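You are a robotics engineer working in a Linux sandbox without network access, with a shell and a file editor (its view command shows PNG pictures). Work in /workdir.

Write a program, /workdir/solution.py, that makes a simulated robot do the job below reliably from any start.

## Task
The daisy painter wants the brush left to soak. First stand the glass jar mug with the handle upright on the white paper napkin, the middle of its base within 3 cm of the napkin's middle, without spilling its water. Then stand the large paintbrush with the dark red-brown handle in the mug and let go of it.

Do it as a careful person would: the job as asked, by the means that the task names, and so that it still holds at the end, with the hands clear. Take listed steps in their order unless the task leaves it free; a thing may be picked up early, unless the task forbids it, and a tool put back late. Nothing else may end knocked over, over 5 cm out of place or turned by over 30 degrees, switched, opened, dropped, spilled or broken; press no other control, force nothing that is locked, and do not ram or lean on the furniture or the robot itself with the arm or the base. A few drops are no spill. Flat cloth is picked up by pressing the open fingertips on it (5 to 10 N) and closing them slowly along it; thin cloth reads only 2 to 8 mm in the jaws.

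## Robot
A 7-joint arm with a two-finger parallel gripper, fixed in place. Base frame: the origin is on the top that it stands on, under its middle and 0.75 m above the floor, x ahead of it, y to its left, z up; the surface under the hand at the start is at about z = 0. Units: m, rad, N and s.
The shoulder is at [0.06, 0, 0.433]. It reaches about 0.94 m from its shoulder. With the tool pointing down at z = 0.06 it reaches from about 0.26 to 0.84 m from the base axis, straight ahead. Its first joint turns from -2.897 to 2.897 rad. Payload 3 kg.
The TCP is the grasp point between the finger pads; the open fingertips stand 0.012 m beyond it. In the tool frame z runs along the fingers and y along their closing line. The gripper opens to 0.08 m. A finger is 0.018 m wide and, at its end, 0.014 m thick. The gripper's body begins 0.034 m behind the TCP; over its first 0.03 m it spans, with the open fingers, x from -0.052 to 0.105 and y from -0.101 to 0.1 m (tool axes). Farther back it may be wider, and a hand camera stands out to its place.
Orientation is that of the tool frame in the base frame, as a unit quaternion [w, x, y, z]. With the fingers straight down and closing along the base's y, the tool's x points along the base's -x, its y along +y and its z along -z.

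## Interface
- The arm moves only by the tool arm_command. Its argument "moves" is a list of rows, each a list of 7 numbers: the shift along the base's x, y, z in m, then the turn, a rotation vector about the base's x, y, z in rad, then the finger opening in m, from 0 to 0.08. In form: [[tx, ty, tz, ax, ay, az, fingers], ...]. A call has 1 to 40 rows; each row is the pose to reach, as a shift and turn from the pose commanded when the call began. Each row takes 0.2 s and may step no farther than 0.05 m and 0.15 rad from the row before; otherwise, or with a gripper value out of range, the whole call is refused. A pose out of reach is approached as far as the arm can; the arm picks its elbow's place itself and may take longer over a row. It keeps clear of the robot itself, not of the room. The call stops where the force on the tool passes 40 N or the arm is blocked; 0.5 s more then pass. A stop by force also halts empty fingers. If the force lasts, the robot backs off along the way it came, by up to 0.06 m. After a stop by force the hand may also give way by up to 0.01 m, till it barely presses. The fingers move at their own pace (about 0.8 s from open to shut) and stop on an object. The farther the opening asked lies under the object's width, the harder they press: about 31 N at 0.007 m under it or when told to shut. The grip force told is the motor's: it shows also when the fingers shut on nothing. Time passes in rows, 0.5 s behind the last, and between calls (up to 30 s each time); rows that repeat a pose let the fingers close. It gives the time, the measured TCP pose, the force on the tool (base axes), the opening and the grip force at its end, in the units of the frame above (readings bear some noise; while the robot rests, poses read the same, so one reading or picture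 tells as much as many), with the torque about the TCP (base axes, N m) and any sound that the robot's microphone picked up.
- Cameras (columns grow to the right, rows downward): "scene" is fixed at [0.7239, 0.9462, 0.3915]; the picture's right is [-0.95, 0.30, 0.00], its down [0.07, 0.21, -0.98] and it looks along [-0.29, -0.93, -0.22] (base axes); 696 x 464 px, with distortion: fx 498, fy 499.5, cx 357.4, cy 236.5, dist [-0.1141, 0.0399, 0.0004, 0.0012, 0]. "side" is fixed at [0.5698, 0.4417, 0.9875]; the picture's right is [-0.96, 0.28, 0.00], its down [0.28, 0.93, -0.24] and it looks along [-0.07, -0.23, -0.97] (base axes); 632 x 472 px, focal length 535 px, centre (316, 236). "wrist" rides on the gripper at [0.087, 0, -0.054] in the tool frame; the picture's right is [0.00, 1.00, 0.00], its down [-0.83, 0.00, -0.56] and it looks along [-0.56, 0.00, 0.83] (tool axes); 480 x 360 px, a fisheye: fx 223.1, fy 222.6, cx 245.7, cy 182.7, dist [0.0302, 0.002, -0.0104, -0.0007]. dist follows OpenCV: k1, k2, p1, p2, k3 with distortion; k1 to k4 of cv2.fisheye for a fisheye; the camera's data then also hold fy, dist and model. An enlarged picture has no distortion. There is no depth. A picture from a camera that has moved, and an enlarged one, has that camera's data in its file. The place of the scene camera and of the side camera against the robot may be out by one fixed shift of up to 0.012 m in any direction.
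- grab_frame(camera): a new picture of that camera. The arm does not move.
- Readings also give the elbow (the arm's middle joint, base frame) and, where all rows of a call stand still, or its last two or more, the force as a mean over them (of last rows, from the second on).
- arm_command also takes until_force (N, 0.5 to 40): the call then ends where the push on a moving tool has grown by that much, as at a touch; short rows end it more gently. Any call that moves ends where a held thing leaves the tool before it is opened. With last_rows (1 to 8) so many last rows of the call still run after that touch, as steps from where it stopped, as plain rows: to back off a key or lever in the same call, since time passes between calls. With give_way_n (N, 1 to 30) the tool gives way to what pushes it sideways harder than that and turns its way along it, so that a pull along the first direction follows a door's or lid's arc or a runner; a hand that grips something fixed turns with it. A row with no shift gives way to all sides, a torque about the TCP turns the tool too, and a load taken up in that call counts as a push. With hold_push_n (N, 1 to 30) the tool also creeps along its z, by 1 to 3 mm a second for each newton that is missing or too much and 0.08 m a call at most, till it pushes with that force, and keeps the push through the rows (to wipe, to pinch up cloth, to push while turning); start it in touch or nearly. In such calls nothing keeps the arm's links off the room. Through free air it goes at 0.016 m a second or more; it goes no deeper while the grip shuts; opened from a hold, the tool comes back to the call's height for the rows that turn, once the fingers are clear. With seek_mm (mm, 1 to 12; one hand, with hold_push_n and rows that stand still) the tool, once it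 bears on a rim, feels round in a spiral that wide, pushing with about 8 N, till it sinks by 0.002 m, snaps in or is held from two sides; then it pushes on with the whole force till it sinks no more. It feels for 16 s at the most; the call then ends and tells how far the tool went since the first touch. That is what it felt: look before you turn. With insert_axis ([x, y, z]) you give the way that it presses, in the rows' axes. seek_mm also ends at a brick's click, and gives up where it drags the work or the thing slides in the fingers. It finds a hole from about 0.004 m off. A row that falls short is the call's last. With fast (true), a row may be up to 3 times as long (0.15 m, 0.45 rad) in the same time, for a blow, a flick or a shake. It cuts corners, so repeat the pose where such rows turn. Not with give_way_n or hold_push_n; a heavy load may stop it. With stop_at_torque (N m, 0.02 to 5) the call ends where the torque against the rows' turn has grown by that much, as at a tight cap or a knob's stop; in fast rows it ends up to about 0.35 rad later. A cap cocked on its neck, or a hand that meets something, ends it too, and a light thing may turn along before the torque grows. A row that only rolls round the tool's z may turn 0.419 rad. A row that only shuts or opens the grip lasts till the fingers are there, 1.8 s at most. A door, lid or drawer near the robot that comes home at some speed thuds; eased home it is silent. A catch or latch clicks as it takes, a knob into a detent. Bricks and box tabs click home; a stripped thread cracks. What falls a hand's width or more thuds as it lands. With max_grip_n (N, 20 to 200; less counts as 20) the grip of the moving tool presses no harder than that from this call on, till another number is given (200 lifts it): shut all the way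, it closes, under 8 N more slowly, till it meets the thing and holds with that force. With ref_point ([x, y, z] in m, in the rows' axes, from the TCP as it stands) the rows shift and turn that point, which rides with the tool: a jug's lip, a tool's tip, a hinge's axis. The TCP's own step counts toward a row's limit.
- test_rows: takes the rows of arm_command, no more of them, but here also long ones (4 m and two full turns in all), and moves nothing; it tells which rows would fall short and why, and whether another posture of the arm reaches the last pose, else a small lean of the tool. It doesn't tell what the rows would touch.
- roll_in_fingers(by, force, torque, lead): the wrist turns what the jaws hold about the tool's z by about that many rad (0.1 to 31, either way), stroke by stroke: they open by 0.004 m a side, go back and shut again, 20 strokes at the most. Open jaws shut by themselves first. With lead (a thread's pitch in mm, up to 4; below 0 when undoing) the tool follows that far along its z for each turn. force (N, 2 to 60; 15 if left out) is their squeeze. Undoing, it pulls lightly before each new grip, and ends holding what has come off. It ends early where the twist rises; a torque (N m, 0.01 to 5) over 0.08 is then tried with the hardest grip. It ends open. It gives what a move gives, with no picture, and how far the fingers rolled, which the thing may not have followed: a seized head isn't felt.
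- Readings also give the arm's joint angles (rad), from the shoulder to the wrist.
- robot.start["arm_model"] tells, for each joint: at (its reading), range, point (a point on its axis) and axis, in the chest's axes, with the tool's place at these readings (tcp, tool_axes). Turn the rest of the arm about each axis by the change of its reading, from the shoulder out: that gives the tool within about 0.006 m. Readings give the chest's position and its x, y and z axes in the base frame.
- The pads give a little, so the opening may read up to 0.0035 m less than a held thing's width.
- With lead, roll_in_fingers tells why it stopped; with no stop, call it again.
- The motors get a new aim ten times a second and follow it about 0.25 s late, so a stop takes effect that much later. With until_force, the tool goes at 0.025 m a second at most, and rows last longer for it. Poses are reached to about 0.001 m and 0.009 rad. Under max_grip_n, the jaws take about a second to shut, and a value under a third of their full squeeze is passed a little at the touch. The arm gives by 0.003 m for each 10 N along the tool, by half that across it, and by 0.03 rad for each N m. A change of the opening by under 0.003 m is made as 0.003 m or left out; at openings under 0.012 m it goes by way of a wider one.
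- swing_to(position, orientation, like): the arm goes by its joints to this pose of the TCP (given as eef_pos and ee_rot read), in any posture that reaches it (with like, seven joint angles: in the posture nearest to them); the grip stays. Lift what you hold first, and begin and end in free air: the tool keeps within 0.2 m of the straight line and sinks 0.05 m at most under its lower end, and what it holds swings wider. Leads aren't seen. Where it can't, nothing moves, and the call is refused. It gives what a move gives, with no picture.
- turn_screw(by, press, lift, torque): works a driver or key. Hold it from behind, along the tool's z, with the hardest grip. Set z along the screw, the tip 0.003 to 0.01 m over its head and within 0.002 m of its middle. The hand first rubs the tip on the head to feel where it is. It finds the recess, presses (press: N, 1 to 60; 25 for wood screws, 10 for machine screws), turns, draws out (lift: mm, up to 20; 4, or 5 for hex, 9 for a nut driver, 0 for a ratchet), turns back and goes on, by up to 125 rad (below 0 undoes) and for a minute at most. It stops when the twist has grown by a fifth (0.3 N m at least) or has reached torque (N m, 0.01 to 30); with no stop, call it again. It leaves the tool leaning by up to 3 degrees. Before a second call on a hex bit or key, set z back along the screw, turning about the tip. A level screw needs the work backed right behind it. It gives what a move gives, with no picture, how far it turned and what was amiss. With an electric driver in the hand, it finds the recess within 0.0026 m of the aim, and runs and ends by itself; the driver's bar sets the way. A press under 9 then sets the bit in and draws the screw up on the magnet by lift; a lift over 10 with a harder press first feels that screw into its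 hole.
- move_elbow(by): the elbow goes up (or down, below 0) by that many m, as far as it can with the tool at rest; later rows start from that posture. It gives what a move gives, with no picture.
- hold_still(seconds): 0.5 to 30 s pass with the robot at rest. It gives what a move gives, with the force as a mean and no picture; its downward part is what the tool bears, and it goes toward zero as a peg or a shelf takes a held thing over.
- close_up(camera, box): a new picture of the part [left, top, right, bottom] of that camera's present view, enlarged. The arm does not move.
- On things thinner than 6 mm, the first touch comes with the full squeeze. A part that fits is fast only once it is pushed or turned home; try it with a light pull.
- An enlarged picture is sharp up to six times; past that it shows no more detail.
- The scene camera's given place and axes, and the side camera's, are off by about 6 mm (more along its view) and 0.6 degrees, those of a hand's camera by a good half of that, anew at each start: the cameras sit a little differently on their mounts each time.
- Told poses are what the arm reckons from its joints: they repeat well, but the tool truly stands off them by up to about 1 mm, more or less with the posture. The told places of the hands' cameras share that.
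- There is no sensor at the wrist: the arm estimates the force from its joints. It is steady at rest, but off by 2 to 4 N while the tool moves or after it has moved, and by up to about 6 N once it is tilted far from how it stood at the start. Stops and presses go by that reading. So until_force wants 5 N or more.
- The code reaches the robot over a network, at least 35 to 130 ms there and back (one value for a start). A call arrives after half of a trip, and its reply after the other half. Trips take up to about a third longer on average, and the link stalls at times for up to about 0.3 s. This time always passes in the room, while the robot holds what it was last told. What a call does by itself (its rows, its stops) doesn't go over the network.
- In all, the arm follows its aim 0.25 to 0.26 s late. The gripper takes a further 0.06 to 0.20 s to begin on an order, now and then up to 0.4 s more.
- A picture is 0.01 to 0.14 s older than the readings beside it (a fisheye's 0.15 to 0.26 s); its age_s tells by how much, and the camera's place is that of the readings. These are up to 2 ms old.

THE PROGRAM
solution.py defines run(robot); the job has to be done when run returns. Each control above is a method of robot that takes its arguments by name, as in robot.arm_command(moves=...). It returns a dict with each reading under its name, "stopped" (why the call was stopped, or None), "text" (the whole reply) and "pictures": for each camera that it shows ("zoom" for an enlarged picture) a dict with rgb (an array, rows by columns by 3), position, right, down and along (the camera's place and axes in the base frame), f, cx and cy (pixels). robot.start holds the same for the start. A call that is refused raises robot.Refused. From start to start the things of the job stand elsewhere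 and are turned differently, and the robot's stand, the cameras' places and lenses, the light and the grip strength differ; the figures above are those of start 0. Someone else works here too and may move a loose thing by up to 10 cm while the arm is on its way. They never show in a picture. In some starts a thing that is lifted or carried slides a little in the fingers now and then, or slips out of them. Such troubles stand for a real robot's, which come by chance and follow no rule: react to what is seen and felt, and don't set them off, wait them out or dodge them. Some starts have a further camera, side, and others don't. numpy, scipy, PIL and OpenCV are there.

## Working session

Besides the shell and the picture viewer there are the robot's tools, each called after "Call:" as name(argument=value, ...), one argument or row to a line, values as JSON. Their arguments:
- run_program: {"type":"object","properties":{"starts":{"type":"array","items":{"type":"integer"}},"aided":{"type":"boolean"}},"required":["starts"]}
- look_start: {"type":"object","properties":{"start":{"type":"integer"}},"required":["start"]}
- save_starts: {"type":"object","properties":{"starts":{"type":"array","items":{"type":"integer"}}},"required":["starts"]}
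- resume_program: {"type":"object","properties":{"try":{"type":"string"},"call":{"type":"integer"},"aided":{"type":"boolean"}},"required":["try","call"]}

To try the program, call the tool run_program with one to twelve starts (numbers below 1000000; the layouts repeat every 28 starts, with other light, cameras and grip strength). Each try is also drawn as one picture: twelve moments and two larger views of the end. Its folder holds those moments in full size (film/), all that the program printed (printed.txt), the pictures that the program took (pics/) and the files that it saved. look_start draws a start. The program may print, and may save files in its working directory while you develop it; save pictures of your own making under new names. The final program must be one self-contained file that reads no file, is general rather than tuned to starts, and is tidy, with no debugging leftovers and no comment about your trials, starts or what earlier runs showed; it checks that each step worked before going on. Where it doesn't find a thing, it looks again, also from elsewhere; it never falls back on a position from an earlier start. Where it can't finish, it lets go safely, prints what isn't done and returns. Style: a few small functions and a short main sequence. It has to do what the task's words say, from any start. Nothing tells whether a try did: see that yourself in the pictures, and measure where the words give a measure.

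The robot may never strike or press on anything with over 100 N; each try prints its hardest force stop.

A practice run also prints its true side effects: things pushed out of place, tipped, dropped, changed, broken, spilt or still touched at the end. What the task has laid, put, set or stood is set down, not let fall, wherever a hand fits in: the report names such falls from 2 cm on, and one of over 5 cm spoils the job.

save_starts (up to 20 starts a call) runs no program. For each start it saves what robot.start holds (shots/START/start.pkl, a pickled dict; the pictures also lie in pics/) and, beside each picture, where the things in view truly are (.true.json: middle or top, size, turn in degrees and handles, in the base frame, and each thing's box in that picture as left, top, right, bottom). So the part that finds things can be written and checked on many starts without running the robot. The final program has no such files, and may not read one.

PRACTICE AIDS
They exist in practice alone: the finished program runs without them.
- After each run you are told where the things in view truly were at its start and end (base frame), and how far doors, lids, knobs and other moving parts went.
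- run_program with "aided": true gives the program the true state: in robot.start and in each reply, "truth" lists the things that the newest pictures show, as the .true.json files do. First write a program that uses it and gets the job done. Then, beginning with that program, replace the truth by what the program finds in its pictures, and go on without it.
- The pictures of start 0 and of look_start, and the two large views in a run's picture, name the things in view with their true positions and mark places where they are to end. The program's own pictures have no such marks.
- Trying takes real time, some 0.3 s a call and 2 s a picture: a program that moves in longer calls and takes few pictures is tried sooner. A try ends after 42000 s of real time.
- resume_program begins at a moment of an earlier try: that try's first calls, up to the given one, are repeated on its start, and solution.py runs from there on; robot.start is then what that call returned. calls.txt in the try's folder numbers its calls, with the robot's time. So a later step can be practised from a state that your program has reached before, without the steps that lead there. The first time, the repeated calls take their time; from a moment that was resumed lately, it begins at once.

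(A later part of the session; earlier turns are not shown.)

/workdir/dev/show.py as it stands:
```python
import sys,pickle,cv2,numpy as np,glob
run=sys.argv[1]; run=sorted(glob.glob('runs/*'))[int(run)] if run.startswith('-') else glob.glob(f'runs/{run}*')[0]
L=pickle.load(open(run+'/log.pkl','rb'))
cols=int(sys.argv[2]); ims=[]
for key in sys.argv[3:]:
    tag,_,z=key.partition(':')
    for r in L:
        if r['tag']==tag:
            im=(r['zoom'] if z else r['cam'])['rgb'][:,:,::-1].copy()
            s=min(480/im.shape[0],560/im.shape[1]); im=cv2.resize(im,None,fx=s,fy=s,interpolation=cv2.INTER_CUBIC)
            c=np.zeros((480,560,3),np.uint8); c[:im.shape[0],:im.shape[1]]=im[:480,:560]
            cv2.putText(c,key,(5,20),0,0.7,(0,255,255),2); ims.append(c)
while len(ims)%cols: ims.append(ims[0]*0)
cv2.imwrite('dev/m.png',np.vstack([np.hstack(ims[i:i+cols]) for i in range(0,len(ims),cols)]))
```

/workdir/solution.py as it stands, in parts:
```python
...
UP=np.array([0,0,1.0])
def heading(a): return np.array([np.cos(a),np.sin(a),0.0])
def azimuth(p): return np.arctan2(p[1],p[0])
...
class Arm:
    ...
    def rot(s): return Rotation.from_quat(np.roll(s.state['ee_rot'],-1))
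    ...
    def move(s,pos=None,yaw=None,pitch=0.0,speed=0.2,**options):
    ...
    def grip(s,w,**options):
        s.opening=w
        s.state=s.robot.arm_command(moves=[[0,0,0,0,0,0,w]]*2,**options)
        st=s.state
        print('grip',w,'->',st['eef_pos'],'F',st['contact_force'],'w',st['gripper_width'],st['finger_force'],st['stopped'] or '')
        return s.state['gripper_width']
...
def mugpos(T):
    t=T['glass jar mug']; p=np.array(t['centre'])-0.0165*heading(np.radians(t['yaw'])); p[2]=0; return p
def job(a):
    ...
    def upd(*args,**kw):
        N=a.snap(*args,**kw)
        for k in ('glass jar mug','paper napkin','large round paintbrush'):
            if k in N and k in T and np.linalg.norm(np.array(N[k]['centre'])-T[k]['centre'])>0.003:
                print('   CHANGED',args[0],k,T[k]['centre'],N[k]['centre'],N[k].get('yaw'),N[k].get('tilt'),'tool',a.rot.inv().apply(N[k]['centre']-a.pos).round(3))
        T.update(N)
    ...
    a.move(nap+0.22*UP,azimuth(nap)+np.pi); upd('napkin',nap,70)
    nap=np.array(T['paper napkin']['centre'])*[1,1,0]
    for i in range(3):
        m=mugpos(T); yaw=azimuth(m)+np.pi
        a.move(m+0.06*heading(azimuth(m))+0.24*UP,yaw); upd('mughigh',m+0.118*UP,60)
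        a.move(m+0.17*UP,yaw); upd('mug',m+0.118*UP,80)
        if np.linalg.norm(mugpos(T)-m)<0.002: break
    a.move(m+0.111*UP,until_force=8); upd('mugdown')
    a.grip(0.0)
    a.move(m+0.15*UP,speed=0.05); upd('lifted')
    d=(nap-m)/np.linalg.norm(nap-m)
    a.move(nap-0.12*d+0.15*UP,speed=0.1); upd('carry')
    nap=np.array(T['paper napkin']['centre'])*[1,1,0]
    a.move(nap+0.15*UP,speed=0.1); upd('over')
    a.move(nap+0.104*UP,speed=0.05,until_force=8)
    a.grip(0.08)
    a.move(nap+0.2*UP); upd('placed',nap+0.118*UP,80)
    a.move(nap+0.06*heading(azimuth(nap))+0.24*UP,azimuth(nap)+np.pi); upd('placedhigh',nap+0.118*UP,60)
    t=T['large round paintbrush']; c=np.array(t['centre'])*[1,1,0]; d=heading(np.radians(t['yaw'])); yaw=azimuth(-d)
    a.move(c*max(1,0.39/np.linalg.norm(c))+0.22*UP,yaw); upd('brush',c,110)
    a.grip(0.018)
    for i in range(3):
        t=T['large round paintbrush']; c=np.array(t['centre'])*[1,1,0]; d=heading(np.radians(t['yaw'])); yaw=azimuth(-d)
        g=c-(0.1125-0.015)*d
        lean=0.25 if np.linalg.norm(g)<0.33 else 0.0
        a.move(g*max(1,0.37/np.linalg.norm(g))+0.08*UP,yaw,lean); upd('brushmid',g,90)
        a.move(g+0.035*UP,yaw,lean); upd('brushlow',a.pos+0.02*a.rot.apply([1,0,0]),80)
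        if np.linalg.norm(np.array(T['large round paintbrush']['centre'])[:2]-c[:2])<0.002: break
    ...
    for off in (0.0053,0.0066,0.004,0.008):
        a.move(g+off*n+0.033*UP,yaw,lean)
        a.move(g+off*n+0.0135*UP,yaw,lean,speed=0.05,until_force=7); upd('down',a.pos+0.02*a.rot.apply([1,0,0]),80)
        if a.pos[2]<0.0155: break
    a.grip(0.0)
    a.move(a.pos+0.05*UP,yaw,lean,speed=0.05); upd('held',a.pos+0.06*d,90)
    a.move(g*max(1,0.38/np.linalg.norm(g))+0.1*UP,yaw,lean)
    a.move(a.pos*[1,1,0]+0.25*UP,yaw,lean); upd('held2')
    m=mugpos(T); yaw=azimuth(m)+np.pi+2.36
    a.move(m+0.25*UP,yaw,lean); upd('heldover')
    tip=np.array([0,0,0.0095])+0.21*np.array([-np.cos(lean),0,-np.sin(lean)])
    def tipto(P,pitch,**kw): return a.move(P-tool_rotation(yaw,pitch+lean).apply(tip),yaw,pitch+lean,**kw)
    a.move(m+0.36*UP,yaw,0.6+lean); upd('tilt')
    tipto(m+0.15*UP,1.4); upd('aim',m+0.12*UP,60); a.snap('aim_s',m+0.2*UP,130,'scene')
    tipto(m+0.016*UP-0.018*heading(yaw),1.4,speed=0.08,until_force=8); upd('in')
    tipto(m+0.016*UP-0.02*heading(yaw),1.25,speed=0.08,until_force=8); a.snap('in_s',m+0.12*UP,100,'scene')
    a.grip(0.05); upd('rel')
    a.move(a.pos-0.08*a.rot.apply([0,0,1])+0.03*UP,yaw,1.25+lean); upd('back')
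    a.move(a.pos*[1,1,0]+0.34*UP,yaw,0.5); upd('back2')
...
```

Call:
run_program(
  starts=[0,1,3,4,5,8,11,18],
  aided=true,
)

```text
start 0: the program ran to its end; ended at 79 s after 74 calls; force stops 0; side effects: none; picture: runs/008_start0/film.png
truly, at the start (base frame, m): glass jar mug middle [0.569, 0.466, 0.059], turned -135.0 degrees; paper napkin middle [0.684, 0.112, 0.003], its own corners [[0.68, 0.175, 0.0], [0.68, 0.175, 0.001], [0.679, 0.17, 0.015], [0.685, 0.17, 0.012]], 24% lying open; large round paintbrush middle [0.417, 0.155, 0.005], turned 43.0 degrees; clean water glass middle [0.364, -0.131, 0.046], turned -135.0 degrees; vermilion paint pan middle [0.428, -0.028, 0.007], turned -135.0 degrees; red orange paint pan middle [0.439, -0.017, 0.007], turned -136.0 degrees; sky blue paint pan middle [0.413, -0.014, 0.007], turned -135.0 degrees; mauve paint pan middle [0.425, -0.002, 0.007], turned -135.0 degrees; orange paint pan middle [0.454, -0.002, 0.007], turned -135.0 degrees; leaf green paint pan middle [0.399, 0.0, 0.007], turned -135.0 degrees; rose paint pan middle [0.44, 0.013, 0.007], turned -135.0 degrees; slate grey paint pan middle [0.411, 0.012, 0.007], turned -135.0 degrees; pan tray middle [0.419, -0.008, 0.007], turned -135.0 degrees; yellow orange paint pan middle [0.466, 0.01, 0.007], turned -135.0 degrees; blue black paint pan middle [0.426, 0.027, 0.007], turned -135.0 degrees; long sponge strip middle [0.379, -0.012, 0.007]
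truly, at the end (base frame, m): glass jar mug middle [0.673, 0.101, 0.063], turned -135.0 degrees; paper napkin middle [0.681, 0.113, 0.003], its own corners [[0.676, 0.176, 0.0], [0.677, 0.175, 0.001], [0.674, 0.171, 0.016], [0.68, 0.17, 0.015]], 24% lying open; large round paintbrush middle [0.697, 0.103, 0.111], turned 144.0 degrees; short sponge piece middle [0.554, 0.111, 0.007]; daisy painting middle [0.619, 0.237, 0.011], its own corners [[0.636, 0.362, 0.011], [0.495, 0.212, 0.011], [0.602, 0.112, 0.011], [0.742, 0.263, 0.011]], 100% lying open; white paint pan middle [0.546, 0.089, 0.007], turned -135.0 degrees; sketchbook middle [0.617, 0.235, 0.007], turned -133.0 degrees; scarlet paint pan middle [0.531, 0.104, 0.007], turned -135.0 degrees; flesh tint paint pan middle [0.534, 0.078, 0.007], turned -134.0 degrees; phone middle [0.792, 0.219, 0.005], turned -133.0 degrees; pan tray middle [0.525, 0.098, 0.007], turned -135.0 degrees; long sponge strip middle [0.523, 0.141, 0.007]; bright red paint pan middle [0.52, 0.092, 0.007], turned -135.0 degrees; deep violet paint pan middle [0.517, 0.118, 0.007], turned -134.0 degrees; lemon yellow paint pan middle [0.519, 0.063, 0.007], turned -135.0 degrees; lid middle [0.665, -0.141, 0.063], turned -150.0 degrees
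truly, parts that move: phone power button slides from 0 (shut) to 1 (open) mm: -0 at the start, -0 to -0 on the way, -0 at the end; phone volume button slides from 0 (shut) to 1 (open) mm: -0 at the start, -0 to -0 on the way, -0 at the end

start 1: the program ran to its end; ended at 77 s after 74 calls; force stops 0; side effects: none; picture: runs/008_start1/film.png
truly, at the start (base frame, m): glass jar mug middle [0.409, 0.401, 0.059], turned -135.0 degrees; paper napkin middle [0.613, 0.041, 0.003], its own corners [[0.61, 0.104, 0.0], [0.609, 0.104, 0.001], [0.609, 0.099, 0.015], [0.615, 0.099, 0.012]], 24% lying open; large round paintbrush middle [0.347, 0.084, 0.005], turned 43.0 degrees
truly, at the end (base frame, m): glass jar mug middle [0.599, 0.029, 0.062], turned -135.0 degrees; paper napkin middle [0.613, 0.04, 0.003], its own corners [[0.612, 0.104, 0.0], [0.613, 0.102, 0.001], [0.609, 0.099, 0.014], [0.615, 0.098, 0.013]], 24% lying open; large round paintbrush middle [0.622, 0.031, 0.111], turned 140.0 degrees; short sponge piece middle [0.483, 0.04, 0.007]; daisy painting middle [0.548, 0.167, 0.011], its own corners [[0.565, 0.291, 0.011], [0.425, 0.141, 0.011], [0.531, 0.042, 0.011], [0.672, 0.192, 0.011]], 100% lying open; white paint pan middle [0.475, 0.019, 0.007], turned -135.0 degrees; sketchbook middle [0.546, 0.165, 0.007], turned -133.0 degrees; scarlet paint pan middle [0.461, 0.033, 0.007], turned -135.0 degrees; flesh tint paint pan middle [0.463, 0.007, 0.007], turned -134.0 degrees; phone middle [0.721, 0.148, 0.005], turned -133.0 degrees; pan tray middle [0.455, 0.027, 0.007], turned -135.0 degrees; long sponge strip middle [0.453, 0.07, 0.007]; bright red paint pan middle [0.449, 0.021, 0.007], turned -135.0 degrees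; deep violet paint pan middle [0.446, 0.047, 0.007], turned -134.0 degrees; lemon yellow paint pan middle [0.448, -0.008, 0.007], turned -135.0 degrees; lid middle [0.594, -0.212, 0.063], turned -150.0 degrees
truly, parts that move: phone volume button slides from 0 (shut) to 1 (open) mm: -0 at the start, -0 to -0 on the way, -0 at the end; phone power button slides from 0 (shut) to 1 (open) mm: -0 at the start, -0 to -0 on the way, -0 at the end

start 3: the program ran to its end; ended at 76 s after 74 calls; force stops 0; side effects: none; picture: runs/008_start3/film.png
truly, at the start (base frame, m): glass jar mug middle [0.563, 0.408, 0.059], turned -135.0 degrees; paper napkin middle [0.684, 0.112, 0.003], its own corners [[0.681, 0.175, 0.0], [0.68, 0.175, 0.001], [0.679, 0.17, 0.015], [0.685, 0.17, 0.012]], 24% lying open; large round paintbrush middle [0.417, 0.154, 0.005], turned 43.0 degrees; water jug middle [0.308, -0.272, 0.073], turned 175.0 degrees; clean water glass middle [0.364, -0.131, 0.046], turned -135.0 degrees; water mister trigger middle [0.397, -0.466, 0.18], turned to -0.0 degrees (shut 0.0, open 20.0); lid middle [0.583, -0.223, 0.063], turned -126.0 degrees; brush pot middle [0.481, -0.283, 0.049], turned -135.0 degrees; vermilion paint pan middle [0.428, -0.028, 0.007], turned -135.0 degrees; long sponge strip middle [0.379, -0.012, 0.007]; sky blue paint pan middle [0.413, -0.014, 0.007], turned -135.0 degrees; leaf green paint pan middle [0.399, 0.0, 0.007], turned -135.0 degrees; red orange paint pan middle [0.439, -0.017, 0.007], turned -136.0 degrees; pan tray middle [0.419, -0.008, 0.007], turned -135.0 degrees; mauve paint pan middle [0.425, -0.003, 0.007], turned -135.0 degrees; yellow ochre paint pan middle [0.383, 0.015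, 0.007], turned -45.0 degrees
truly, at the end (base frame, m): glass jar mug middle [0.672, 0.102, 0.062], turned -133.0 degrees; paper napkin middle [0.683, 0.112, 0.003], its own corners [[0.681, 0.175, 0.0], [0.682, 0.174, 0.001], [0.679, 0.17, 0.014], [0.684, 0.169, 0.013]], 24% lying open; large round paintbrush middle [0.423, 0.15, 0.005], turned 45.0 degrees; short sponge piece middle [0.554, 0.111, 0.007]; daisy painting middle [0.619, 0.237, 0.011], its own corners [[0.636, 0.362, 0.011], [0.495, 0.212, 0.011], [0.602, 0.112, 0.011], [0.742, 0.262, 0.011]], 100% lying open; white paint pan middle [0.546, 0.089, 0.007], turned -135.0 degrees; sketchbook middle [0.617, 0.235, 0.007], turned -133.0 degrees; scarlet paint pan middle [0.531, 0.104, 0.007], turned -135.0 degrees; flesh tint paint pan middle [0.534, 0.078, 0.007], turned -134.0 degrees; phone middle [0.792, 0.219, 0.005], turned -133.0 degrees; long sponge strip middle [0.523, 0.141, 0.007]; pan tray middle [0.525, 0.098, 0.007], turned -135.0 degrees; bright red paint pan middle [0.52, 0.092, 0.007], turned -135.0 degrees; deep violet paint pan middle [0.517, 0.118, 0.007], turned -134.0 degrees; lemon yellow paint pan middle [0.519, 0.063, 0.007], turned -135.0 degrees; lid middle [0.665, -0.141, 0.063], turned -150.0 degrees
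truly, parts that move: water mister trigger turns from 0 (shut) to 20 (open) degrees: -0 at the start, -0 to -0 on the way, -0 at the end; phone power button slides from 0 (shut) to 1 (open) mm: -0 at the start, -0 to -0 on the way, -0 at the end; phone volume button slides from 0 (shut) to 1 (open) mm: -0 at the start, -0 to -0 on the way, -0 at the end

start 4: the program ran to its end; ended at 79 s after 74 calls; force stops 0; side effects: none; picture: runs/008_start4/film.png
truly, at the start (base frame, m): glass jar mug middle [0.622, 0.041, 0.059], turned 0.0 degrees; paper napkin middle [0.437, 0.405, 0.003], its own corners [[0.395, 0.357, 0.0], [0.396, 0.357, 0.001], [0.4, 0.36, 0.015], [0.395, 0.365, 0.012]], 24% lying open; large round paintbrush middle [0.596, 0.186, 0.005], turned 178.0 degrees
truly, at the end (base frame, m): glass jar mug middle [0.455, 0.404, 0.062], turned 0.0 degrees; paper napkin middle [0.438, 0.404, 0.003], its own corners [[0.394, 0.359, 0.0], [0.395, 0.36, 0.001], [0.4, 0.36, 0.015], [0.397, 0.365, 0.014]], 24% lying open; large round paintbrush middle [0.611, 0.19, 0.005], turned 178.0 degrees; short sponge piece middle [0.53, 0.313, 0.007]; daisy painting middle [0.395, 0.27, 0.011], its own corners [[0.294, 0.194, 0.011], [0.5, 0.2, 0.011], [0.495, 0.346, 0.011], [0.29, 0.339, 0.011]], 100% lying open; white paint pan middle [0.551, 0.323, 0.007], turned 0.0 degrees; sketchbook middle [0.397, 0.27, 0.007], turned 2.0 degrees; scarlet paint pan middle [0.551, 0.302, 0.007], turned 0.0 degrees; flesh tint paint pan middle [0.567, 0.323, 0.007], turned 1.0 degrees; phone middle [0.285, 0.405, 0.005], turned 2.0 degrees; pan tray middle [0.559, 0.302, 0.007], turned 0.0 degrees; long sponge strip middle [0.53, 0.27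, 0.007]; bright red paint pan middle [0.567, 0.302, 0.007], turned 0.0 degrees; deep violet paint pan middle [0.551, 0.282, 0.007], turned 1.0 degrees; lid middle [0.63, 0.57, 0.063], turned -15.0 degrees; lemon yellow paint pan middle [0.589, 0.323, 0.007], turned 0.0 degrees
truly, parts that move: paint box lid turns from 0 (shut) to 180 (open) degrees: 180 at the start, 180 to 180 on the way, 180 at the end; phone volume button slides from 0 (shut) to 1 (open) mm: -0 at the start, -0 to -0 on the way, -0 at the end; phone power button slides from 0 (shut) to 1 (open) mm: -0 at the start, -0 to -0 on the way, -0 at the end

start 5: the program ran to its end; ended at 78 s after 74 calls; force stops 0; side effects: none; picture: runs/008_start5/film.png
truly, at the start (base frame, m): glass jar mug middle [0.312, 0.425, 0.059], turned -135.0 degrees; paper napkin middle [0.613, 0.112, 0.003], its own corners [[0.61, 0.175, 0.0], [0.609, 0.175, 0.001], [0.609, 0.17, 0.015], [0.615, 0.17, 0.012]], 24% lying open; large round paintbrush middle [0.347, 0.155, 0.005], turned 43.0 degrees; daisy painting middle [0.548, 0.237, 0.011], its own corners [[0.565, 0.362, 0.011], [0.425, 0.212, 0.011], [0.531, 0.112, 0.011], [0.672, 0.263, 0.011]], 100% lying open; red ochre paint pan middle [0.419, 0.145, 0.007], turned -45.0 degrees; sketchbook middle [0.546, 0.235, 0.007], turned -133.0 degrees
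truly, at the end (base frame, m): glass jar mug middle [0.601, 0.101, 0.062], turned -135.0 degrees; paper napkin middle [0.612, 0.112, 0.003], its own corners [[0.611, 0.176, 0.0], [0.611, 0.174, 0.001], [0.608, 0.171, 0.014], [0.614, 0.169, 0.013]], 24% lying open; large round paintbrush middle [0.626, 0.105, 0.111], turned 145.0 degrees; short sponge piece middle [0.483, 0.111, 0.007]; daisy painting middle [0.548, 0.237, 0.011], its own corners [[0.565, 0.362, 0.011], [0.425, 0.212, 0.011], [0.531, 0.112, 0.011], [0.672, 0.263, 0.011]], 100% lying open; white paint pan middle [0.475, 0.089, 0.007], turned -135.0 degrees; sketchbook middle [0.546, 0.235, 0.007], turned -133.0 degrees; scarlet paint pan middle [0.461, 0.104, 0.007], turned -135.0 degrees; flesh tint paint pan middle [0.463, 0.078, 0.007], turned -134.0 degrees; phone middle [0.721, 0.219, 0.005], turned -133.0 degrees; pan tray middle [0.455, 0.098, 0.007], turned -135.0 degrees; long sponge strip middle [0.453, 0.141, 0.007]; bright red paint pan middle [0.449, 0.092, 0.007], turned -135.0 degrees; deep violet paint pan middle [0.446, 0.118, 0.007], turned -134.0 degrees; lemon yellow paint pan middle [0.448, 0.063, 0.007], turned -135.0 degrees; lid middle [0.594, -0.141, 0.063], turned -150.0 degrees
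truly, parts that move: phone volume button slides from 0 (shut) to 1 (open) mm: -0 at the start, -0 to -0 on the way, -0 at the end; phone power button slides from 0 (shut) to 1 (open) mm: -0 at the start, -0 to -0 on the way, -0 at the end

start 8: the program ran to its end; ended at 79 s after 74 calls; force stops 0; side effects: none; picture: runs/008_start8/film.png
truly, at the start (base frame, m): glass jar mug middle [0.351, 0.376, 0.059], turned 45.0 degrees; paper napkin middle [0.023, 0.596, 0.003], its own corners [[0.027, 0.532, 0.0], [0.027, 0.532, 0.001], [0.028, 0.537, 0.015], [0.022, 0.538, 0.012]], 24% lying open; large round paintbrush middle [0.29, 0.553, 0.005], turned -137.0 degrees; phone middle [-0.084, 0.488, 0.005], turned 47.0 degrees; desk fan vanes middle [-0.424, 0.329, 0.265], turned to 0.0 degrees (shut 0.0, open 180.0); daisy painting middle [0.088, 0.47, 0.011], its own corners [[0.071, 0.345, 0.011], [0.212, 0.495, 0.011], [0.105, 0.595, 0.011], [-0.035, 0.445, 0.011]], 100% lying open; pencil middle [-0.078, 0.276, 0.004], turned 127.0 degrees; sketchbook middle [0.09, 0.472, 0.007], turned 47.0 degrees; eraser middle [-0.095, 0.223, 0.006], turned 116.0 degrees; desk fan plug middle [-0.303, 0.699, 0.13], turned 45.0 degrees; binder clip middle [-0.179, 0.22, 0.005], turned 65.0 degrees
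truly, at the end (base frame, m): glass jar mug middle [0.036, 0.609, 0.062], turned 45.0 degrees; paper napkin middle [0.026, 0.594, 0.003], its own corners [[0.031, 0.531, 0.0], [0.03, 0.533, 0.002], [0.034, 0.537, 0.018], [0.028, 0.538, 0.016]], 24% lying open; large round paintbrush middle [0.038, 0.608, 0.11], turned -137.0 degrees; short sponge piece middle [0.153, 0.597, 0.007]; daisy painting middle [0.088, 0.47, 0.011], its own corners [[0.071, 0.345, 0.011], [0.212, 0.495, 0.011], [0.105, 0.595, 0.011], [-0.035, 0.445, 0.011]], 100% lying open; white paint pan middle [0.162, 0.618, 0.007], turned 45.0 degrees; sketchbook middle [0.09, 0.472, 0.007], turned 47.0 degrees; scarlet paint pan middle [0.176, 0.603, 0.007], turned 45.0 degrees; flesh tint paint pan middle [0.173, 0.629, 0.007], turned 46.0 degrees; phone middle [-0.084, 0.488, 0.005], turned 47.0 degrees; pan tray middle [0.182, 0.609, 0.007], turned 45.0 degrees; long sponge strip middle [0.184, 0.566, 0.007]; bright red paint pan middle [0.187, 0.615, 0.007], turned 45.0 degrees; deep violet paint pan middle [0.19, 0.589, 0.007], turned 46.0 degrees; lid middle [0.043, 0.849, 0.063], turned 30.0 degrees; lemon yellow paint pan middle [0.188, 0.644, 0.007], turned 45.0 degrees
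truly, parts that move: desk fan vanes turns from 0 (shut) to 180 (open) degrees: 0 at the start, 0 to 0 on the way, 0 at the end; paint box lid turns from 0 (shut) to 180 (open) degrees: 180 at the start, 180 to 180 on the way, 180 at the end; phone volume button slides from 0 (shut) to 1 (open) mm: -0 at the start, -0 to -0 on the way, -0 at the end; phone power button slides from 0 (shut) to 1 (open) mm: -0 at the start, -0 to -0 on the way, -0 at the end

start 11: the program ran to its end; ended at 77 s after 74 calls; force stops 0; side effects: none; picture: runs/008_start11/film.png
truly, at the start (base frame, m): glass jar mug middle [0.447, -0.053, 0.059], turned 0.0 degrees; paper napkin middle [0.387, 0.405, 0.003], its own corners [[0.345, 0.357, 0.0], [0.346, 0.357, 0.001], [0.35, 0.36, 0.015], [0.345, 0.365, 0.012]], 24% lying open; large round paintbrush middle [0.546, 0.186, 0.005], turned 178.0 degrees; daisy painting middle [0.345, 0.27, 0.011], its own corners [[0.244, 0.194, 0.011], [0.45, 0.2, 0.011], [0.445, 0.346, 0.011], [0.24, 0.339, 0.011]], 100% lying open; sketchbook middle [0.347, 0.27, 0.007], turned 2.0 degrees; phone middle [0.235, 0.405, 0.005], turned 2.0 degrees; long sponge strip middle [0.48, 0.27, 0.007]; short sponge piece middle [0.48, 0.313, 0.007]; pencil middle [0.09, 0.25, 0.004], turned 82.0 degrees; deep violet paint pan middle [0.501, 0.282, 0.007], turned 1.0 degrees; scarlet paint pan middle [0.501, 0.302, 0.007], turned 0.0 degrees; emerald paint pan middle [0.501, 0.26, 0.007], turned 90.0 degrees; white paint pan middle [0.501, 0.323, 0.007], turned 0.0 degrees; red ochre paint pan middle [0.501, 0.244, 0.007], turned 90.0 degrees; pan tray middle [0.509, 0.302, 0.007], turned 0.0 degrees; violet paint pan middle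 [0.517, 0.282, 0.007], turned 0.0 degrees
truly, at the end (base frame, m): glass jar mug middle [0.405, 0.404, 0.062], turned 1.0 degrees; paper napkin middle [0.389, 0.404, 0.003], its own corners [[0.345, 0.357, 0.0], [0.346, 0.359, 0.001], [0.351, 0.359, 0.016], [0.348, 0.364, 0.014]], 24% lying open; large round paintbrush middle [0.406, 0.402, 0.11], turned -179.0 degrees; short sponge piece middle [0.48, 0.313, 0.007]; daisy painting middle [0.345, 0.27, 0.011], its own corners [[0.244, 0.194, 0.011], [0.45, 0.2, 0.011], [0.445, 0.346, 0.011], [0.24, 0.339, 0.011]], 100% lying open; white paint pan middle [0.501, 0.323, 0.007], turned 0.0 degrees; sketchbook middle [0.347, 0.27, 0.007], turned 2.0 degrees; scarlet paint pan middle [0.501, 0.302, 0.007], turned 0.0 degrees; flesh tint paint pan middle [0.517, 0.323, 0.007], turned 1.0 degrees; phone middle [0.235, 0.405, 0.005], turned 2.0 degrees; pan tray middle [0.509, 0.302, 0.007], turned 0.0 degrees; long sponge strip middle [0.48, 0.27, 0.007]; bright red paint pan middle [0.517, 0.302, 0.007], turned 0.0 degrees; deep violet paint pan middle [0.501, 0.282, 0.007], turned 1.0 degrees; lemon yellow paint pan middle [0.539, 0.323, 0.007], turned 0.0 degrees; lid middle [0.58, 0.57, 0.063], turned -15.0 degrees
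truly, parts that move: phone volume button slides from 0 (shut) to 1 (open) mm: -0 at the start, -0 to -0 on the way, -0 at the end; paint box lid turns from 0 (shut) to 180 (open) degrees: 180 at the start, 180 to 180 on the way, 180 at the end; phone power button slides from 0 (shut) to 1 (open) mm: -0 at the start, -0 to -0 on the way, -0 at the end

start 18: the program ran to its end; ended at 74 s after 74 calls; force stops 0; side effects: none; picture: runs/008_start18/film.png
truly, at the start (base frame, m): glass jar mug middle [0.275, 0.22, 0.059], turned -135.0 degrees; paper napkin middle [0.613, 0.041, 0.003], its own corners [[0.61, 0.104, 0.0], [0.609, 0.104, 0.001], [0.609, 0.099, 0.015], [0.615, 0.099, 0.012]], 24% lying open; large round paintbrush middle [0.347, 0.084, 0.005], turned 43.0 degrees; red ochre paint pan middle [0.419, 0.074, 0.007], turned -45.0 degrees; daisy painting middle [0.548, 0.167, 0.011], its own corners [[0.565, 0.291, 0.011], [0.425, 0.141, 0.011], [0.531, 0.042, 0.011], [0.672, 0.192, 0.011]], 100% lying open; long sponge strip middle [0.453, 0.07, 0.007]; emerald paint pan middle [0.431, 0.062, 0.007], turned -45.0 degrees; burnt sienna paint pan middle [0.405, 0.06, 0.007], turned -46.0 degrees; sketchbook middle [0.546, 0.165, 0.007], turned -133.0 degrees; viridian paint pan middle [0.416, 0.048, 0.007], turned -45.0 degrees; pan tray middle [0.41, 0.054, 0.007], turned -45.0 degrees; deep violet paint pan middle [0.446, 0.047, 0.007], turned -134.0 degrees; raw sienna paint pan middle [0.39, 0.045, 0.007], turned -46.0 degrees; violet paint pan middle [0.435, 0.036, 0.007], turned -135.0 degrees; deep green paint pan middle [0.402, 0.034, 0.007], turned -45.0 degrees; scarlet paint pan middle [0.461, 0.033, 0.007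], turned -135.0 degrees
truly, at the end (base frame, m): glass jar mug middle [0.6, 0.03, 0.062], turned -135.0 degrees; paper napkin middle [0.612, 0.041, 0.003], its own corners [[0.609, 0.105, 0.0], [0.61, 0.104, 0.001], [0.607, 0.1, 0.015], [0.612, 0.099, 0.014]], 24% lying open; large round paintbrush middle [0.622, 0.03, 0.111], turned 139.0 degrees; short sponge piece middle [0.483, 0.04, 0.007]; daisy painting middle [0.548, 0.167, 0.011], its own corners [[0.565, 0.291, 0.011], [0.425, 0.141, 0.011], [0.531, 0.042, 0.011], [0.672, 0.192, 0.011]], 100% lying open; white paint pan middle [0.475, 0.019, 0.007], turned -135.0 degrees; sketchbook middle [0.546, 0.165, 0.007], turned -133.0 degrees; scarlet paint pan middle [0.461, 0.033, 0.007], turned -135.0 degrees; flesh tint paint pan middle [0.463, 0.007, 0.007], turned -134.0 degrees; phone middle [0.721, 0.148, 0.005], turned -133.0 degrees; pan tray middle [0.455, 0.027, 0.007], turned -135.0 degrees; long sponge strip middle [0.453, 0.07, 0.007]; bright red paint pan middle [0.449, 0.021, 0.007], turned -135.0 degrees; deep violet paint pan middle [0.446, 0.047, 0.007], turned -134.0 degrees; lemon yellow paint pan middle [0.448, -0.008, 0.007], turned -135.0 degrees; lid middle [0.594, -0.212, 0.063], turned -150.0 degrees
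truly, parts that move: phone volume button slides from 0 (shut) to 1 (open) mm: -0 at the start, -0 to -0 on the way, -0 at the end; phone power button slides from 0 (shut) to 1 (open) mm: -0 at the start, -0 to -0 on the way, -0 at the end
```

```bash
cd /workdir; for s in 3 4; do echo == $s; grep -v "glass jar" runs/008_start$s/trace.txt | tail -n +14 | sed 's/ q \[.*\] / /' | cut -c1-150 | head -22; done; for s in 0 1 3 4 5 8 11 18; do echo == $s; grep "CHANGED" runs/008_start$s/trace.txt | grep -E "lifted|carry|over |held2|aim|napkin" | awk '{print $2,$4,$(NF-3),$(NF-2),$(NF-1),$NF}' | tr '\n' ';'; done
```

```text
== 3
grip 0.018 -> [0.4171, 0.1531, 0.2202] F [0.7, 1.3, -0.5] w 0.0176 0.0 
mv [0.359 0.091 0.08 ] -> [0.3582, 0.0911, 0.0801] F [0.3, 0.6, -0.2] w 0.0176 0.0  
mv [0.346 0.088 0.035] -> [0.3462, 0.0878, 0.0349] F [-1.2, -0.6, 0.2] w 0.0176 0.0  
mv [0.342 0.091 0.033] -> [0.3422, 0.0915, 0.0329] F [-0.3, -0.6, 1.3] w 0.0176 0.0  
mv [0.342 0.091 0.014] -> [0.3421, 0.0912, 0.0137] F [-0.9, 0.1, 0.5] w 0.0176 0.1  
grip 0.0 -> [0.3421, 0.0912, 0.0138] F [-0.9, 0.1, 0.5] w 0.006 28.4 
mv [0.342 0.091 0.064] -> [0.3421, 0.0911, 0.0641] F [-0.4, -0.1, -1.1] w 0.006 29.1  
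   CHANGED held large round paintbrush [0.417, 0.154, 0.005] [0.413, 0.159, 0.055] 43.0 1 tool [-0.098  0.001  0.009]
mv [0.368 0.093 0.1  ] -> [0.3678, 0.0935, 0.0997] F [0.0, -0.4, -0.9] w 0.0 22.8 stopped in row 4: the held thing left the tool; the commanded pose i
mv [0.368 0.094 0.25 ] -> [0.3674, 0.0935, 0.25] F [-1.8, 0.1, -0.8] w 0.0 22.8  
   CHANGED held2 large round paintbrush [0.413, 0.159, 0.055] [0.423, 0.15, 0.005] 45.0 1 tool [-0.079  0.003  0.245]
mv [0.683 0.114 0.25 ] -> [0.684, 0.1138, 0.25] F [0.0, 0.1, -0.7] w 0.0 22.9  
mv [0.683 0.114 0.36 ] -> [0.6828, 0.1147, 0.3595] F [1.0, -1.6, -1.9] w 0.0 22.5  
mv [0.705 0.099 0.359] -> [0.7056, 0.0987, 0.3595] F [3.8, -0.4, -1.2] w 0.0 22.7  
mv [0.69  0.109 0.225] -> [0.6899, 0.1095, 0.2244] F [3.7, -1.8, -2.1] w 0.0 23.0  
mv [0.714 0.093 0.218] -> [0.7137, 0.0924, 0.2183] F [3.1, -0.9, -2.1] w 0.0 23.1  
grip 0.05 -> [0.7136, 0.0925, 0.2183] F [3.2, -0.8, -2.2] w 0.0497 0.0 
mv [0.651 0.136 0.273] -> [0.6511, 0.136, 0.2731] F [3.9, -1.7, -2.7] w 0.0497 0.0  
mv [0.651 0.136 0.34 ] -> [0.6513, 0.1365, 0.3404] F [-0.1, 0.4, -1.5] w 0.0497 0.0  
mv [0.683 0.114 0.34 ] -> [0.6835, 0.1137, 0.3397] F [-0.8, -0.1, -1.2] w 0.0497 0.1  
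== 4
grip 0.018 -> [0.5956, 0.1862, 0.2196] F [1.0, 1.0, 0.0] w 0.0175 0.1 
mv [0.693 0.183 0.08 ] -> [0.6935, 0.1824, 0.0798] F [1.5, 0.0, 0.3] w 0.0175 0.1  
mv [0.693 0.183 0.035] -> [0.6933, 0.1826, 0.0357] F [1.4, -0.8, 1.9] w 0.0175 0.1  
mv [0.693 0.177 0.033] -> [0.6934, 0.178, 0.0327] F [1.1, 1.7, 0.8] w 0.0175 0.1  
mv [0.693 0.177 0.014] -> [0.6932, 0.1766, 0.0134] F [1.9, -0.2, 1.1] w 0.0175 0.2  
grip 0.0 -> [0.6931, 0.1766, 0.0133] F [1.9, -0.2, 1.1] w 0.006 35.3 
mv [0.693 0.177 0.063] -> [0.6936, 0.1772, 0.063] F [1.9, 0.4, -1.1] w 0.006 35.1  
   CHANGED held large round paintbrush [0.596, 0.186, 0.005] [0.599, 0.181, 0.03] 178.0 15 tool [-0.095 -0.001  0.033]
mv [0.693 0.183 0.1  ] -> [0.693, 0.1821, 0.1] F [0.7, 1.2, -0.5] w 0.0 27.4 stopped in row 3: the held thing left the tool; the commanded pose is now
mv [0.693 0.182 0.25 ] -> [0.693, 0.1818, 0.25] F [0.5, 1.8, -0.1] w 0.0 27.3  
   CHANGED held2 large round paintbrush [0.599, 0.181, 0.03] [0.611, 0.19, 0.005] 178.0 1 tool [-0.083 -0.006  0.245]
mv [0.438 0.404 0.25 ] -> [0.4379, 0.4041, 0.2498] F [1.7, -0.4, 0.7] w 0.0 27.5  
mv [0.438 0.404 0.36 ] -> [0.4387, 0.4045, 0.3602] F [3.9, 0.4, -3.6] w 0.0 27.7  
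mv [0.465 0.403 0.359] -> [0.465, 0.4025, 0.3585] F [2.1, 3.1, -3.3] w 0.0 27.5  
mv [0.447 0.404 0.225] -> [0.4471, 0.4043, 0.2248] F [2.1, 3.5, -3.8] w 0.0 27.2  
mv [0.476 0.403 0.218] -> [0.4754, 0.4026, 0.2181] F [1.2, 1.6, -3.6] w 0.0 26.9  
grip 0.05 -> [0.4754, 0.4026, 0.2181] F [1.2, 1.8, -3.6] w 0.0504 0.0 
mv [0.399 0.406 0.273] -> [0.4002, 0.406, 0.273] F [3.9, 2.9, -3.2] w 0.0504 0.1  
mv [0.4   0.406 0.34 ] -> [0.4002, 0.4058, 0.3405] F [0.5, 1.5, -2.0] w 0.0504 0.0  
mv [0.438 0.404 0.34 ] -> [0.438, 0.4039, 0.3398] F [2.2, 1.1, 0.4] w 0.0504 0.0  
== 0
lifted jar [ 0.016 -0.002 0.051];carry jar [ 0.016 -0.002 0.052];over jar [ 0.016 -0.002 0.051];placed napkin tool [0.002 0.003 0.197];held2 round tool [-0.097 0. 0.008];heldover round tool [-0.097 -0. 0.009];aim round tool [-0.096 -0. 0.008];== 1
lifted jar tool [0.018 0. 0.052];carry jar tool [0.017 0. 0.052];over jar tool [0.017 0.001 0.052];held2 round tool [-0.097 0. -0.014];heldover round tool [-0.097 0. -0.016];aim round tool [-0.096 -0.001 -0.016];== 3
lifted jar [ 0.017 -0.002 0.053];carry jar [ 0.016 -0.002 0.052];over jar [ 0.016 -0.002 0.053];held2 round tool [-0.079 0.003 0.245];== 4
lifted jar tool [-0.017 -0.001 0.052];carry jar tool [-0.017 -0. 0.052];over jar tool [-0.017 -0.001 0.052];held2 round tool [-0.083 -0.006 0.245];== 5
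lifted jar tool [0.015 0.003 0.052];carry jar tool [0.016 0.003 0.052];over jar tool [0.015 0.002 0.052];held2 round tool [-0.096 0. -0.016];heldover round tool [-0.096 -0.001 -0.016];aim round tool [-0.096 -0. -0.015];== 8
lifted jar tool [-0.017 0. 0.052];carry jar tool [-0.017 0. 0.051];over jar tool [-0.017 -0. 0.051];placed napkin tool [-0.001 -0.004 0.196];held2 round tool [-0.098 0. 0.007];heldover round tool [-0.098 0. 0.009];aim round tool [-0.098 0. 0.009];== 11
lifted jar tool [-0.017 0.002 0.052];carry jar tool [-0.016 0.002 0.053];over jar tool [-0.017 0.002 0.053];held2 round tool [-0.098 -0. 0.008];heldover round tool [-0.098 0. 0.008];aim round tool [-0.098 0. 0.007];== 18
lifted jar [ 0.016 -0.002 0.053];carry jar [ 0.016 -0.002 0.052];over jar [ 0.016 -0.002 0.052];held2 round tool [-0.096 -0. -0.016];heldover round tool [-0.097 0. -0.015];aim round tool [-0.097 0.001 -0.015];
```

```bash
cd /workdir && cp solution.py dev/aided1.py && python3 - <<'E'
s=open('dev/aided1.py').read()
old=s[s.index("    a.grip(0.0)\n    a.move(a.pos+0.05*UP"):s.index("    m=mugpos(T); yaw=azimuth(m)+np.pi+2.36")]
new='''    a.grip(0.0)
    a.move(a.pos+0.022*n+0.0005*UP,yaw,lean,speed=0.05); a.grip(0.02)
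    a.move(a.pos+0.03*UP,yaw,lean); upd('swung')
    t=T['large round paintbrush']; c=np.array(t['centre'])*[1,1,0]; d=heading(np.radians(t['yaw'])); yaw=azimuth(-d)
    g=c-(0.1125-0.07)*d; lean=0
    a.move(g+0.04*UP,yaw,lean); upd('brushlow2',a.pos+0.02*a.rot.apply([1,0,0]),80)
    a.move(g+0.0128*UP,yaw,lean,speed=0.05,until_force=7)
    a.grip(0.0)
    a.move(a.pos+0.05*UP,yaw,lean,speed=0.05); upd('held',a.pos+0.06*d,90)
    a.move(g*max(1,0.38/np.linalg.norm(g))+0.1*UP,yaw,lean); upd('held1')
    a.move(a.pos*[1,1,0]+0.25*UP,yaw,lean); upd('held2')
'''
s=s.replace(old,new).replace("0.21*np.array","0.155*np.array")
open('solution.py','w').write(s)
E
```

```text
(no output)
```

Call:
run_program(
  starts=[3,4],
  aided=true,
)

```text
start 3: the program ran to its end; ended at 86 s after 84 calls; force stops 0; side effects: none; picture: runs/009_start3/film.png
truly, at the start (base frame, m): glass jar mug middle [0.563, 0.408, 0.059], turned -135.0 degrees; paper napkin middle [0.684, 0.112, 0.003], its own corners [[0.681, 0.175, 0.0], [0.68, 0.175, 0.001], [0.679, 0.17, 0.015], [0.685, 0.17, 0.012]], 24% lying open; large round paintbrush middle [0.417, 0.154, 0.005], turned 43.0 degrees; water jug middle [0.308, -0.272, 0.073], turned 175.0 degrees; clean water glass middle [0.364, -0.131, 0.046], turned -135.0 degrees; water mister trigger middle [0.397, -0.466, 0.18], turned to -0.0 degrees (shut 0.0, open 20.0); lid middle [0.583, -0.223, 0.063], turned -126.0 degrees; brush pot middle [0.481, -0.283, 0.049], turned -135.0 degrees; vermilion paint pan middle [0.428, -0.028, 0.007], turned -135.0 degrees; long sponge strip middle [0.379, -0.012, 0.007]; sky blue paint pan middle [0.413, -0.014, 0.007], turned -135.0 degrees; leaf green paint pan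 middle [0.399, 0.0, 0.007], turned -135.0 degrees; red orange paint pan middle [0.439, -0.017, 0.007], turned -136.0 degrees; pan tray middle [0.419, -0.008, 0.007], turned -135.0 degrees; mauve paint pan middle [0.425, -0.003, 0.007], turned -135.0 degrees; yellow ochre paint pan middle [0.383, 0.015, 0.007], turned -45.0 degrees
truly, at the end (base frame, m): glass jar mug middle [0.671, 0.101, 0.062], turned -135.0 degrees; paper napkin middle [0.683, 0.112, 0.003], its own corners [[0.681, 0.175, 0.0], [0.682, 0.174, 0.001], [0.679, 0.17, 0.014], [0.685, 0.169, 0.014]], 24% lying open; large round paintbrush middle [0.695, 0.104, 0.111], turned 144.0 degrees; short sponge piece middle [0.554, 0.111, 0.007]; daisy painting middle [0.619, 0.237, 0.011], its own corners [[0.636, 0.362, 0.011], [0.495, 0.212, 0.011], [0.602, 0.112, 0.011], [0.742, 0.262, 0.011]], 100% lying open; white paint pan middle [0.546, 0.089, 0.007], turned -135.0 degrees; sketchbook middle [0.617, 0.235, 0.007], turned -133.0 degrees; scarlet paint pan middle [0.531, 0.104, 0.007], turned -135.0 degrees; flesh tint paint pan middle [0.534, 0.078, 0.007], turned -134.0 degrees; phone middle [0.792, 0.219, 0.005], turned -133.0 degrees; pan tray middle [0.525, 0.098, 0.007], turned -135.0 degrees; long sponge strip middle [0.523, 0.141, 0.007]; bright red paint pan middle [0.52, 0.092, 0.007], turned -135.0 degrees; deep violet paint pan middle [0.517, 0.118, 0.007], turned -134.0 degrees; lemon yellow paint pan middle [0.519, 0.063, 0.007], turned -135.0 degrees; lid middle [0.665, -0.141, 0.063], turned -150.0 degrees
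truly, parts that move: water mister trigger turns from 0 (shut) to 20 (open) degrees: -0 at the start, -0 to -0 on the way, -0 at the end; phone power button slides from 0 (shut) to 1 (open) mm: -0 at the start, -0 to -0 on the way, -0 at the end; phone volume button slides from 0 (shut) to 1 (open) mm: -0 at the start, -0 to -0 on the way, -0 at the end

start 4: the program ran to its end; ended at 87 s after 84 calls; force stops 0; side effects: none; picture: runs/009_start4/film.png
truly, at the start (base frame, m): glass jar mug middle [0.622, 0.041, 0.059], turned 0.0 degrees; paper napkin middle [0.437, 0.405, 0.003], its own corners [[0.395, 0.357, 0.0], [0.396, 0.357, 0.001], [0.4, 0.36, 0.015], [0.395, 0.365, 0.012]], 24% lying open; large round paintbrush middle [0.596, 0.186, 0.005], turned 178.0 degrees
truly, at the end (base frame, m): glass jar mug middle [0.606, 0.039, 0.059], turned 10.0 degrees; paper napkin middle [0.437, 0.405, 0.003], its own corners [[0.395, 0.357, 0.0], [0.396, 0.357, 0.001], [0.4, 0.36, 0.015], [0.395, 0.365, 0.012]], 24% lying open; large round paintbrush middle [0.594, 0.16, 0.005], turned 178.0 degrees; raw sienna paint pan middle [0.592, 0.244, 0.007], turned 89.0 degrees; burnt sienna paint pan middle [0.572, 0.244, 0.007], turned 89.0 degrees; raw umber paint pan middle [0.615, 0.244, 0.007], turned 90.0 degrees; red ochre paint pan middle [0.551, 0.244, 0.007], turned 90.0 degrees; burnt umber paint pan middle [0.635, 0.244, 0.007], turned 91.0 degrees; sepia paint pan middle [0.655, 0.244, 0.007], turned 91.0 degrees; pan tray middle [0.572, 0.252, 0.007], turned 90.0 degrees; deep green paint pan middle [0.592, 0.26, 0.007], turned 90.0 degrees; pan tray middle [0.635, 0.252, 0.007], turned 90.0 degrees; viridian paint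 pan middle [0.572, 0.26, 0.007], turned 90.0 degrees; sap green paint pan middle [0.615, 0.26, 0.007], turned 90.0 degrees; warm black paint pan middle [0.678, 0.244, 0.007], turned 91.0 degrees; emerald paint pan middle [0.551, 0.26, 0.007], turned 90.0 degrees
truly, parts that move: paint box lid turns from 0 (shut) to 180 (open) degrees: 180 at the start, 180 to 180 on the way, 180 at the end
```

```bash
cd /workdir && for s in 3 4; do echo == $s; grep -v "glass jar" runs/009_start$s/trace.txt | tail -n +18 | sed 's/ q \[.*\] / /' | cut -c1-150 | head -24; done; python3 dev/show.py 008_start0 3 held held:z heldover aim in rel; cp dev/m.png dev/m1.png
```

```text
== 3
mv [0.342 0.091 0.014] -> [0.3424, 0.0917, 0.0139] F [-1.0, 0.2, 0.2] w 0.0179 0.1  
grip 0.0 -> [0.3424, 0.0918, 0.014] F [-0.8, 0.2, 0.4] w 0.006 29.3 
mv [0.327 0.108 0.014] -> [0.3268, 0.108, 0.0142] F [-0.2, -0.7, -1.4] w 0.006 29.3  
grip 0.02 -> [0.3268, 0.1079, 0.0141] F [-0.2, -0.5, -1.3] w 0.02 0.0 
mv [0.327 0.108 0.044] -> [0.327, 0.1081, 0.0443] F [-0.2, 0.1, -1.3] w 0.02 0.0  
   CHANGED swung large round paintbrush [0.417, 0.154, 0.005] [0.398, 0.176, 0.005] 43.0 1 tool [-0.098  0.001  0.04 ]
mv [0.367 0.147 0.04 ] -> [0.3672, 0.1472, 0.0402] F [-1.2, 0.0, -0.1] w 0.02 0.1  
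mv [0.367 0.147 0.013] -> [0.3668, 0.1465, 0.0124] F [0.7, 1.1, -0.8] w 0.02 0.0  
grip 0.0 -> [0.3668, 0.1465, 0.0125] F [0.5, 1.0, -0.7] w 0.0083 28.7 
mv [0.367 0.146 0.062] -> [0.3665, 0.1465, 0.0627] F [-0.8, 0.1, -1.2] w 0.0083 28.9  
   CHANGED held large round paintbrush [0.398, 0.176, 0.005] [0.398, 0.176, 0.055] 43.0 0 tool [-0.043  0.     0.007]
mv [0.367 0.147 0.1  ] -> [0.367, 0.1474, 0.1001] F [-1.0, -1.7, -0.6] w 0.0083 29.2  
   CHANGED held1 large round paintbrush [0.398, 0.176, 0.055] [0.398, 0.176, 0.093] 43.0 1 tool [-0.042 -0.     0.007]
mv [0.367 0.147 0.25 ] -> [0.3668, 0.1468, 0.2499] F [-0.8, -0.6, -1.2] w 0.0083 28.8  
   CHANGED held2 large round paintbrush [0.398, 0.176, 0.093] [0.398, 0.176, 0.243] 43.0 1 tool [-0.043 -0.     0.007]
mv [0.683 0.113 0.25 ] -> [0.6835, 0.1133, 0.2498] F [-0.2, 0.4, -1.2] w 0.0083 29.0  
   CHANGED heldover large round paintbrush [0.398, 0.176, 0.243] [0.648, 0.139, 0.242] 144.0 1 tool [-0.044 -0.     0.008]
mv [0.683 0.113 0.36 ] -> [0.6821, 0.1125, 0.3601] F [1.3, -1.1, -2.5] w 0.0083 28.6  
   CHANGED tilt large round paintbrush [0.648, 0.139, 0.242] [0.657, 0.131, 0.329] 145.0 35 tool [-0.043 -0.001  0.008]
mv [0.697 0.103 0.304] -> [0.697, 0.1026, 0.3041] F [3.0, -1.7, -1.7] w 0.0083 28.9  
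   CHANGED aim large round paintbrush [0.657, 0.131, 0.329] [0.698, 0.102, 0.26] 147.0 81 tool [-0.043 -0.     0.008]
mv [0.682 0.113 0.17 ] -> [0.6817, 0.1134, 0.1702] F [4.0, -1.3, -2.1] w 0.0081 28.7  
   CHANGED in large round paintbrush [0.698, 0.102, 0.26] [0.683, 0.113, 0.126] 144.0 81 tool [-0.043 -0.     0.009]
mv [0.699 0.101 0.166] -> [0.6985, 0.1014, 0.1669] F [2.3, -0.1, -2.7] w 0.0081 28.7  
== 4
mv [0.693 0.177 0.014] -> [0.6931, 0.177, 0.0134] F [0.8, 2.4, 1.0] w 0.0182 0.1  
grip 0.0 -> [0.6931, 0.177, 0.0135] F [0.8, 2.3, 1.1] w 0.006 35.2 
mv [0.692 0.155 0.014] -> [0.6918, 0.1552, 0.0143] F [1.0, 1.1, 0.1] w 0.006 35.2  
grip 0.02 -> [0.6918, 0.1553, 0.0143] F [0.6, 1.2, -0.2] w 0.0199 0.0 
mv [0.692 0.155 0.044] -> [0.6918, 0.1553, 0.0439] F [2.2, 0.6, 1.1] w 0.0199 0.1  
   CHANGED swung large round paintbrush [0.596, 0.186, 0.005] [0.594, 0.16, 0.005] 178.0 1 tool [-0.098 -0.001  0.039]
mv [0.636 0.159 0.04 ] -> [0.6367, 0.1589, 0.0421] F [4.6, 1.6, 3.0] w 0.0199 0.0  
mv [0.636 0.159 0.013] -> [0.6367, 0.1593, 0.0399] F [0.9, 1.6, -1.5] w 0.0199 0.1 stopped in row 2: the force on the tool changed by as much as was a
grip 0.0 -> [0.6373, 0.1585, 0.0408] F [2.0, 2.1, 0.8] w 0.0 27.0 
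mv [0.637 0.158 0.091] -> [0.6367, 0.1587, 0.0908] F [0.7, -0.7, -0.6] w 0.0 27.7  
mv [0.636 0.159 0.1  ] -> [0.6368, 0.1586, 0.0997] F [2.0, -0.5, -0.6] w 0.0 27.4  
mv [0.637 0.159 0.25 ] -> [0.6364, 0.1581, 0.2498] F [1.0, 0.8, 0.7] w 0.0 27.0  
mv [0.59  0.036 0.25 ] -> [0.5899, 0.0367, 0.2502] F [1.2, 1.4, 0.4] w 0.0 27.8  
mv [0.59  0.036 0.36 ] -> [0.59, 0.0356, 0.3596] F [1.4, -0.1, -1.9] w 0.0 27.7  
mv [0.603 0.025 0.304] -> [0.6026, 0.0256, 0.3044] F [2.4, 1.6, -3.7] w 0.0 26.8  
mv [0.589 0.037 0.17 ] -> [0.5891, 0.0361, 0.1706] F [1.0, 3.2, -2.5] w 0.0 27.3  
mv [0.605 0.023 0.166] -> [0.6044, 0.0231, 0.1657] F [3.0, 3.3, -2.9] w 0.0 27.1  
grip 0.05 -> [0.6043, 0.0232, 0.1657] F [2.9, 3.4, -3.0] w 0.0502 0.1 
mv [0.547 0.073 0.221] -> [0.5469, 0.0732, 0.222] F [1.3, 1.1, -2.1] w 0.0502 0.2  
mv [0.547 0.073 0.34 ] -> [0.5475, 0.0735, 0.3396] F [1.5, 1.2, -1.6] w 0.0502 0.0  
mv [0.59  0.036 0.34 ] -> [0.5894, 0.0359, 0.3403] F [-0.4, -0.2, -1.0] w 0.0502 0.0  
```

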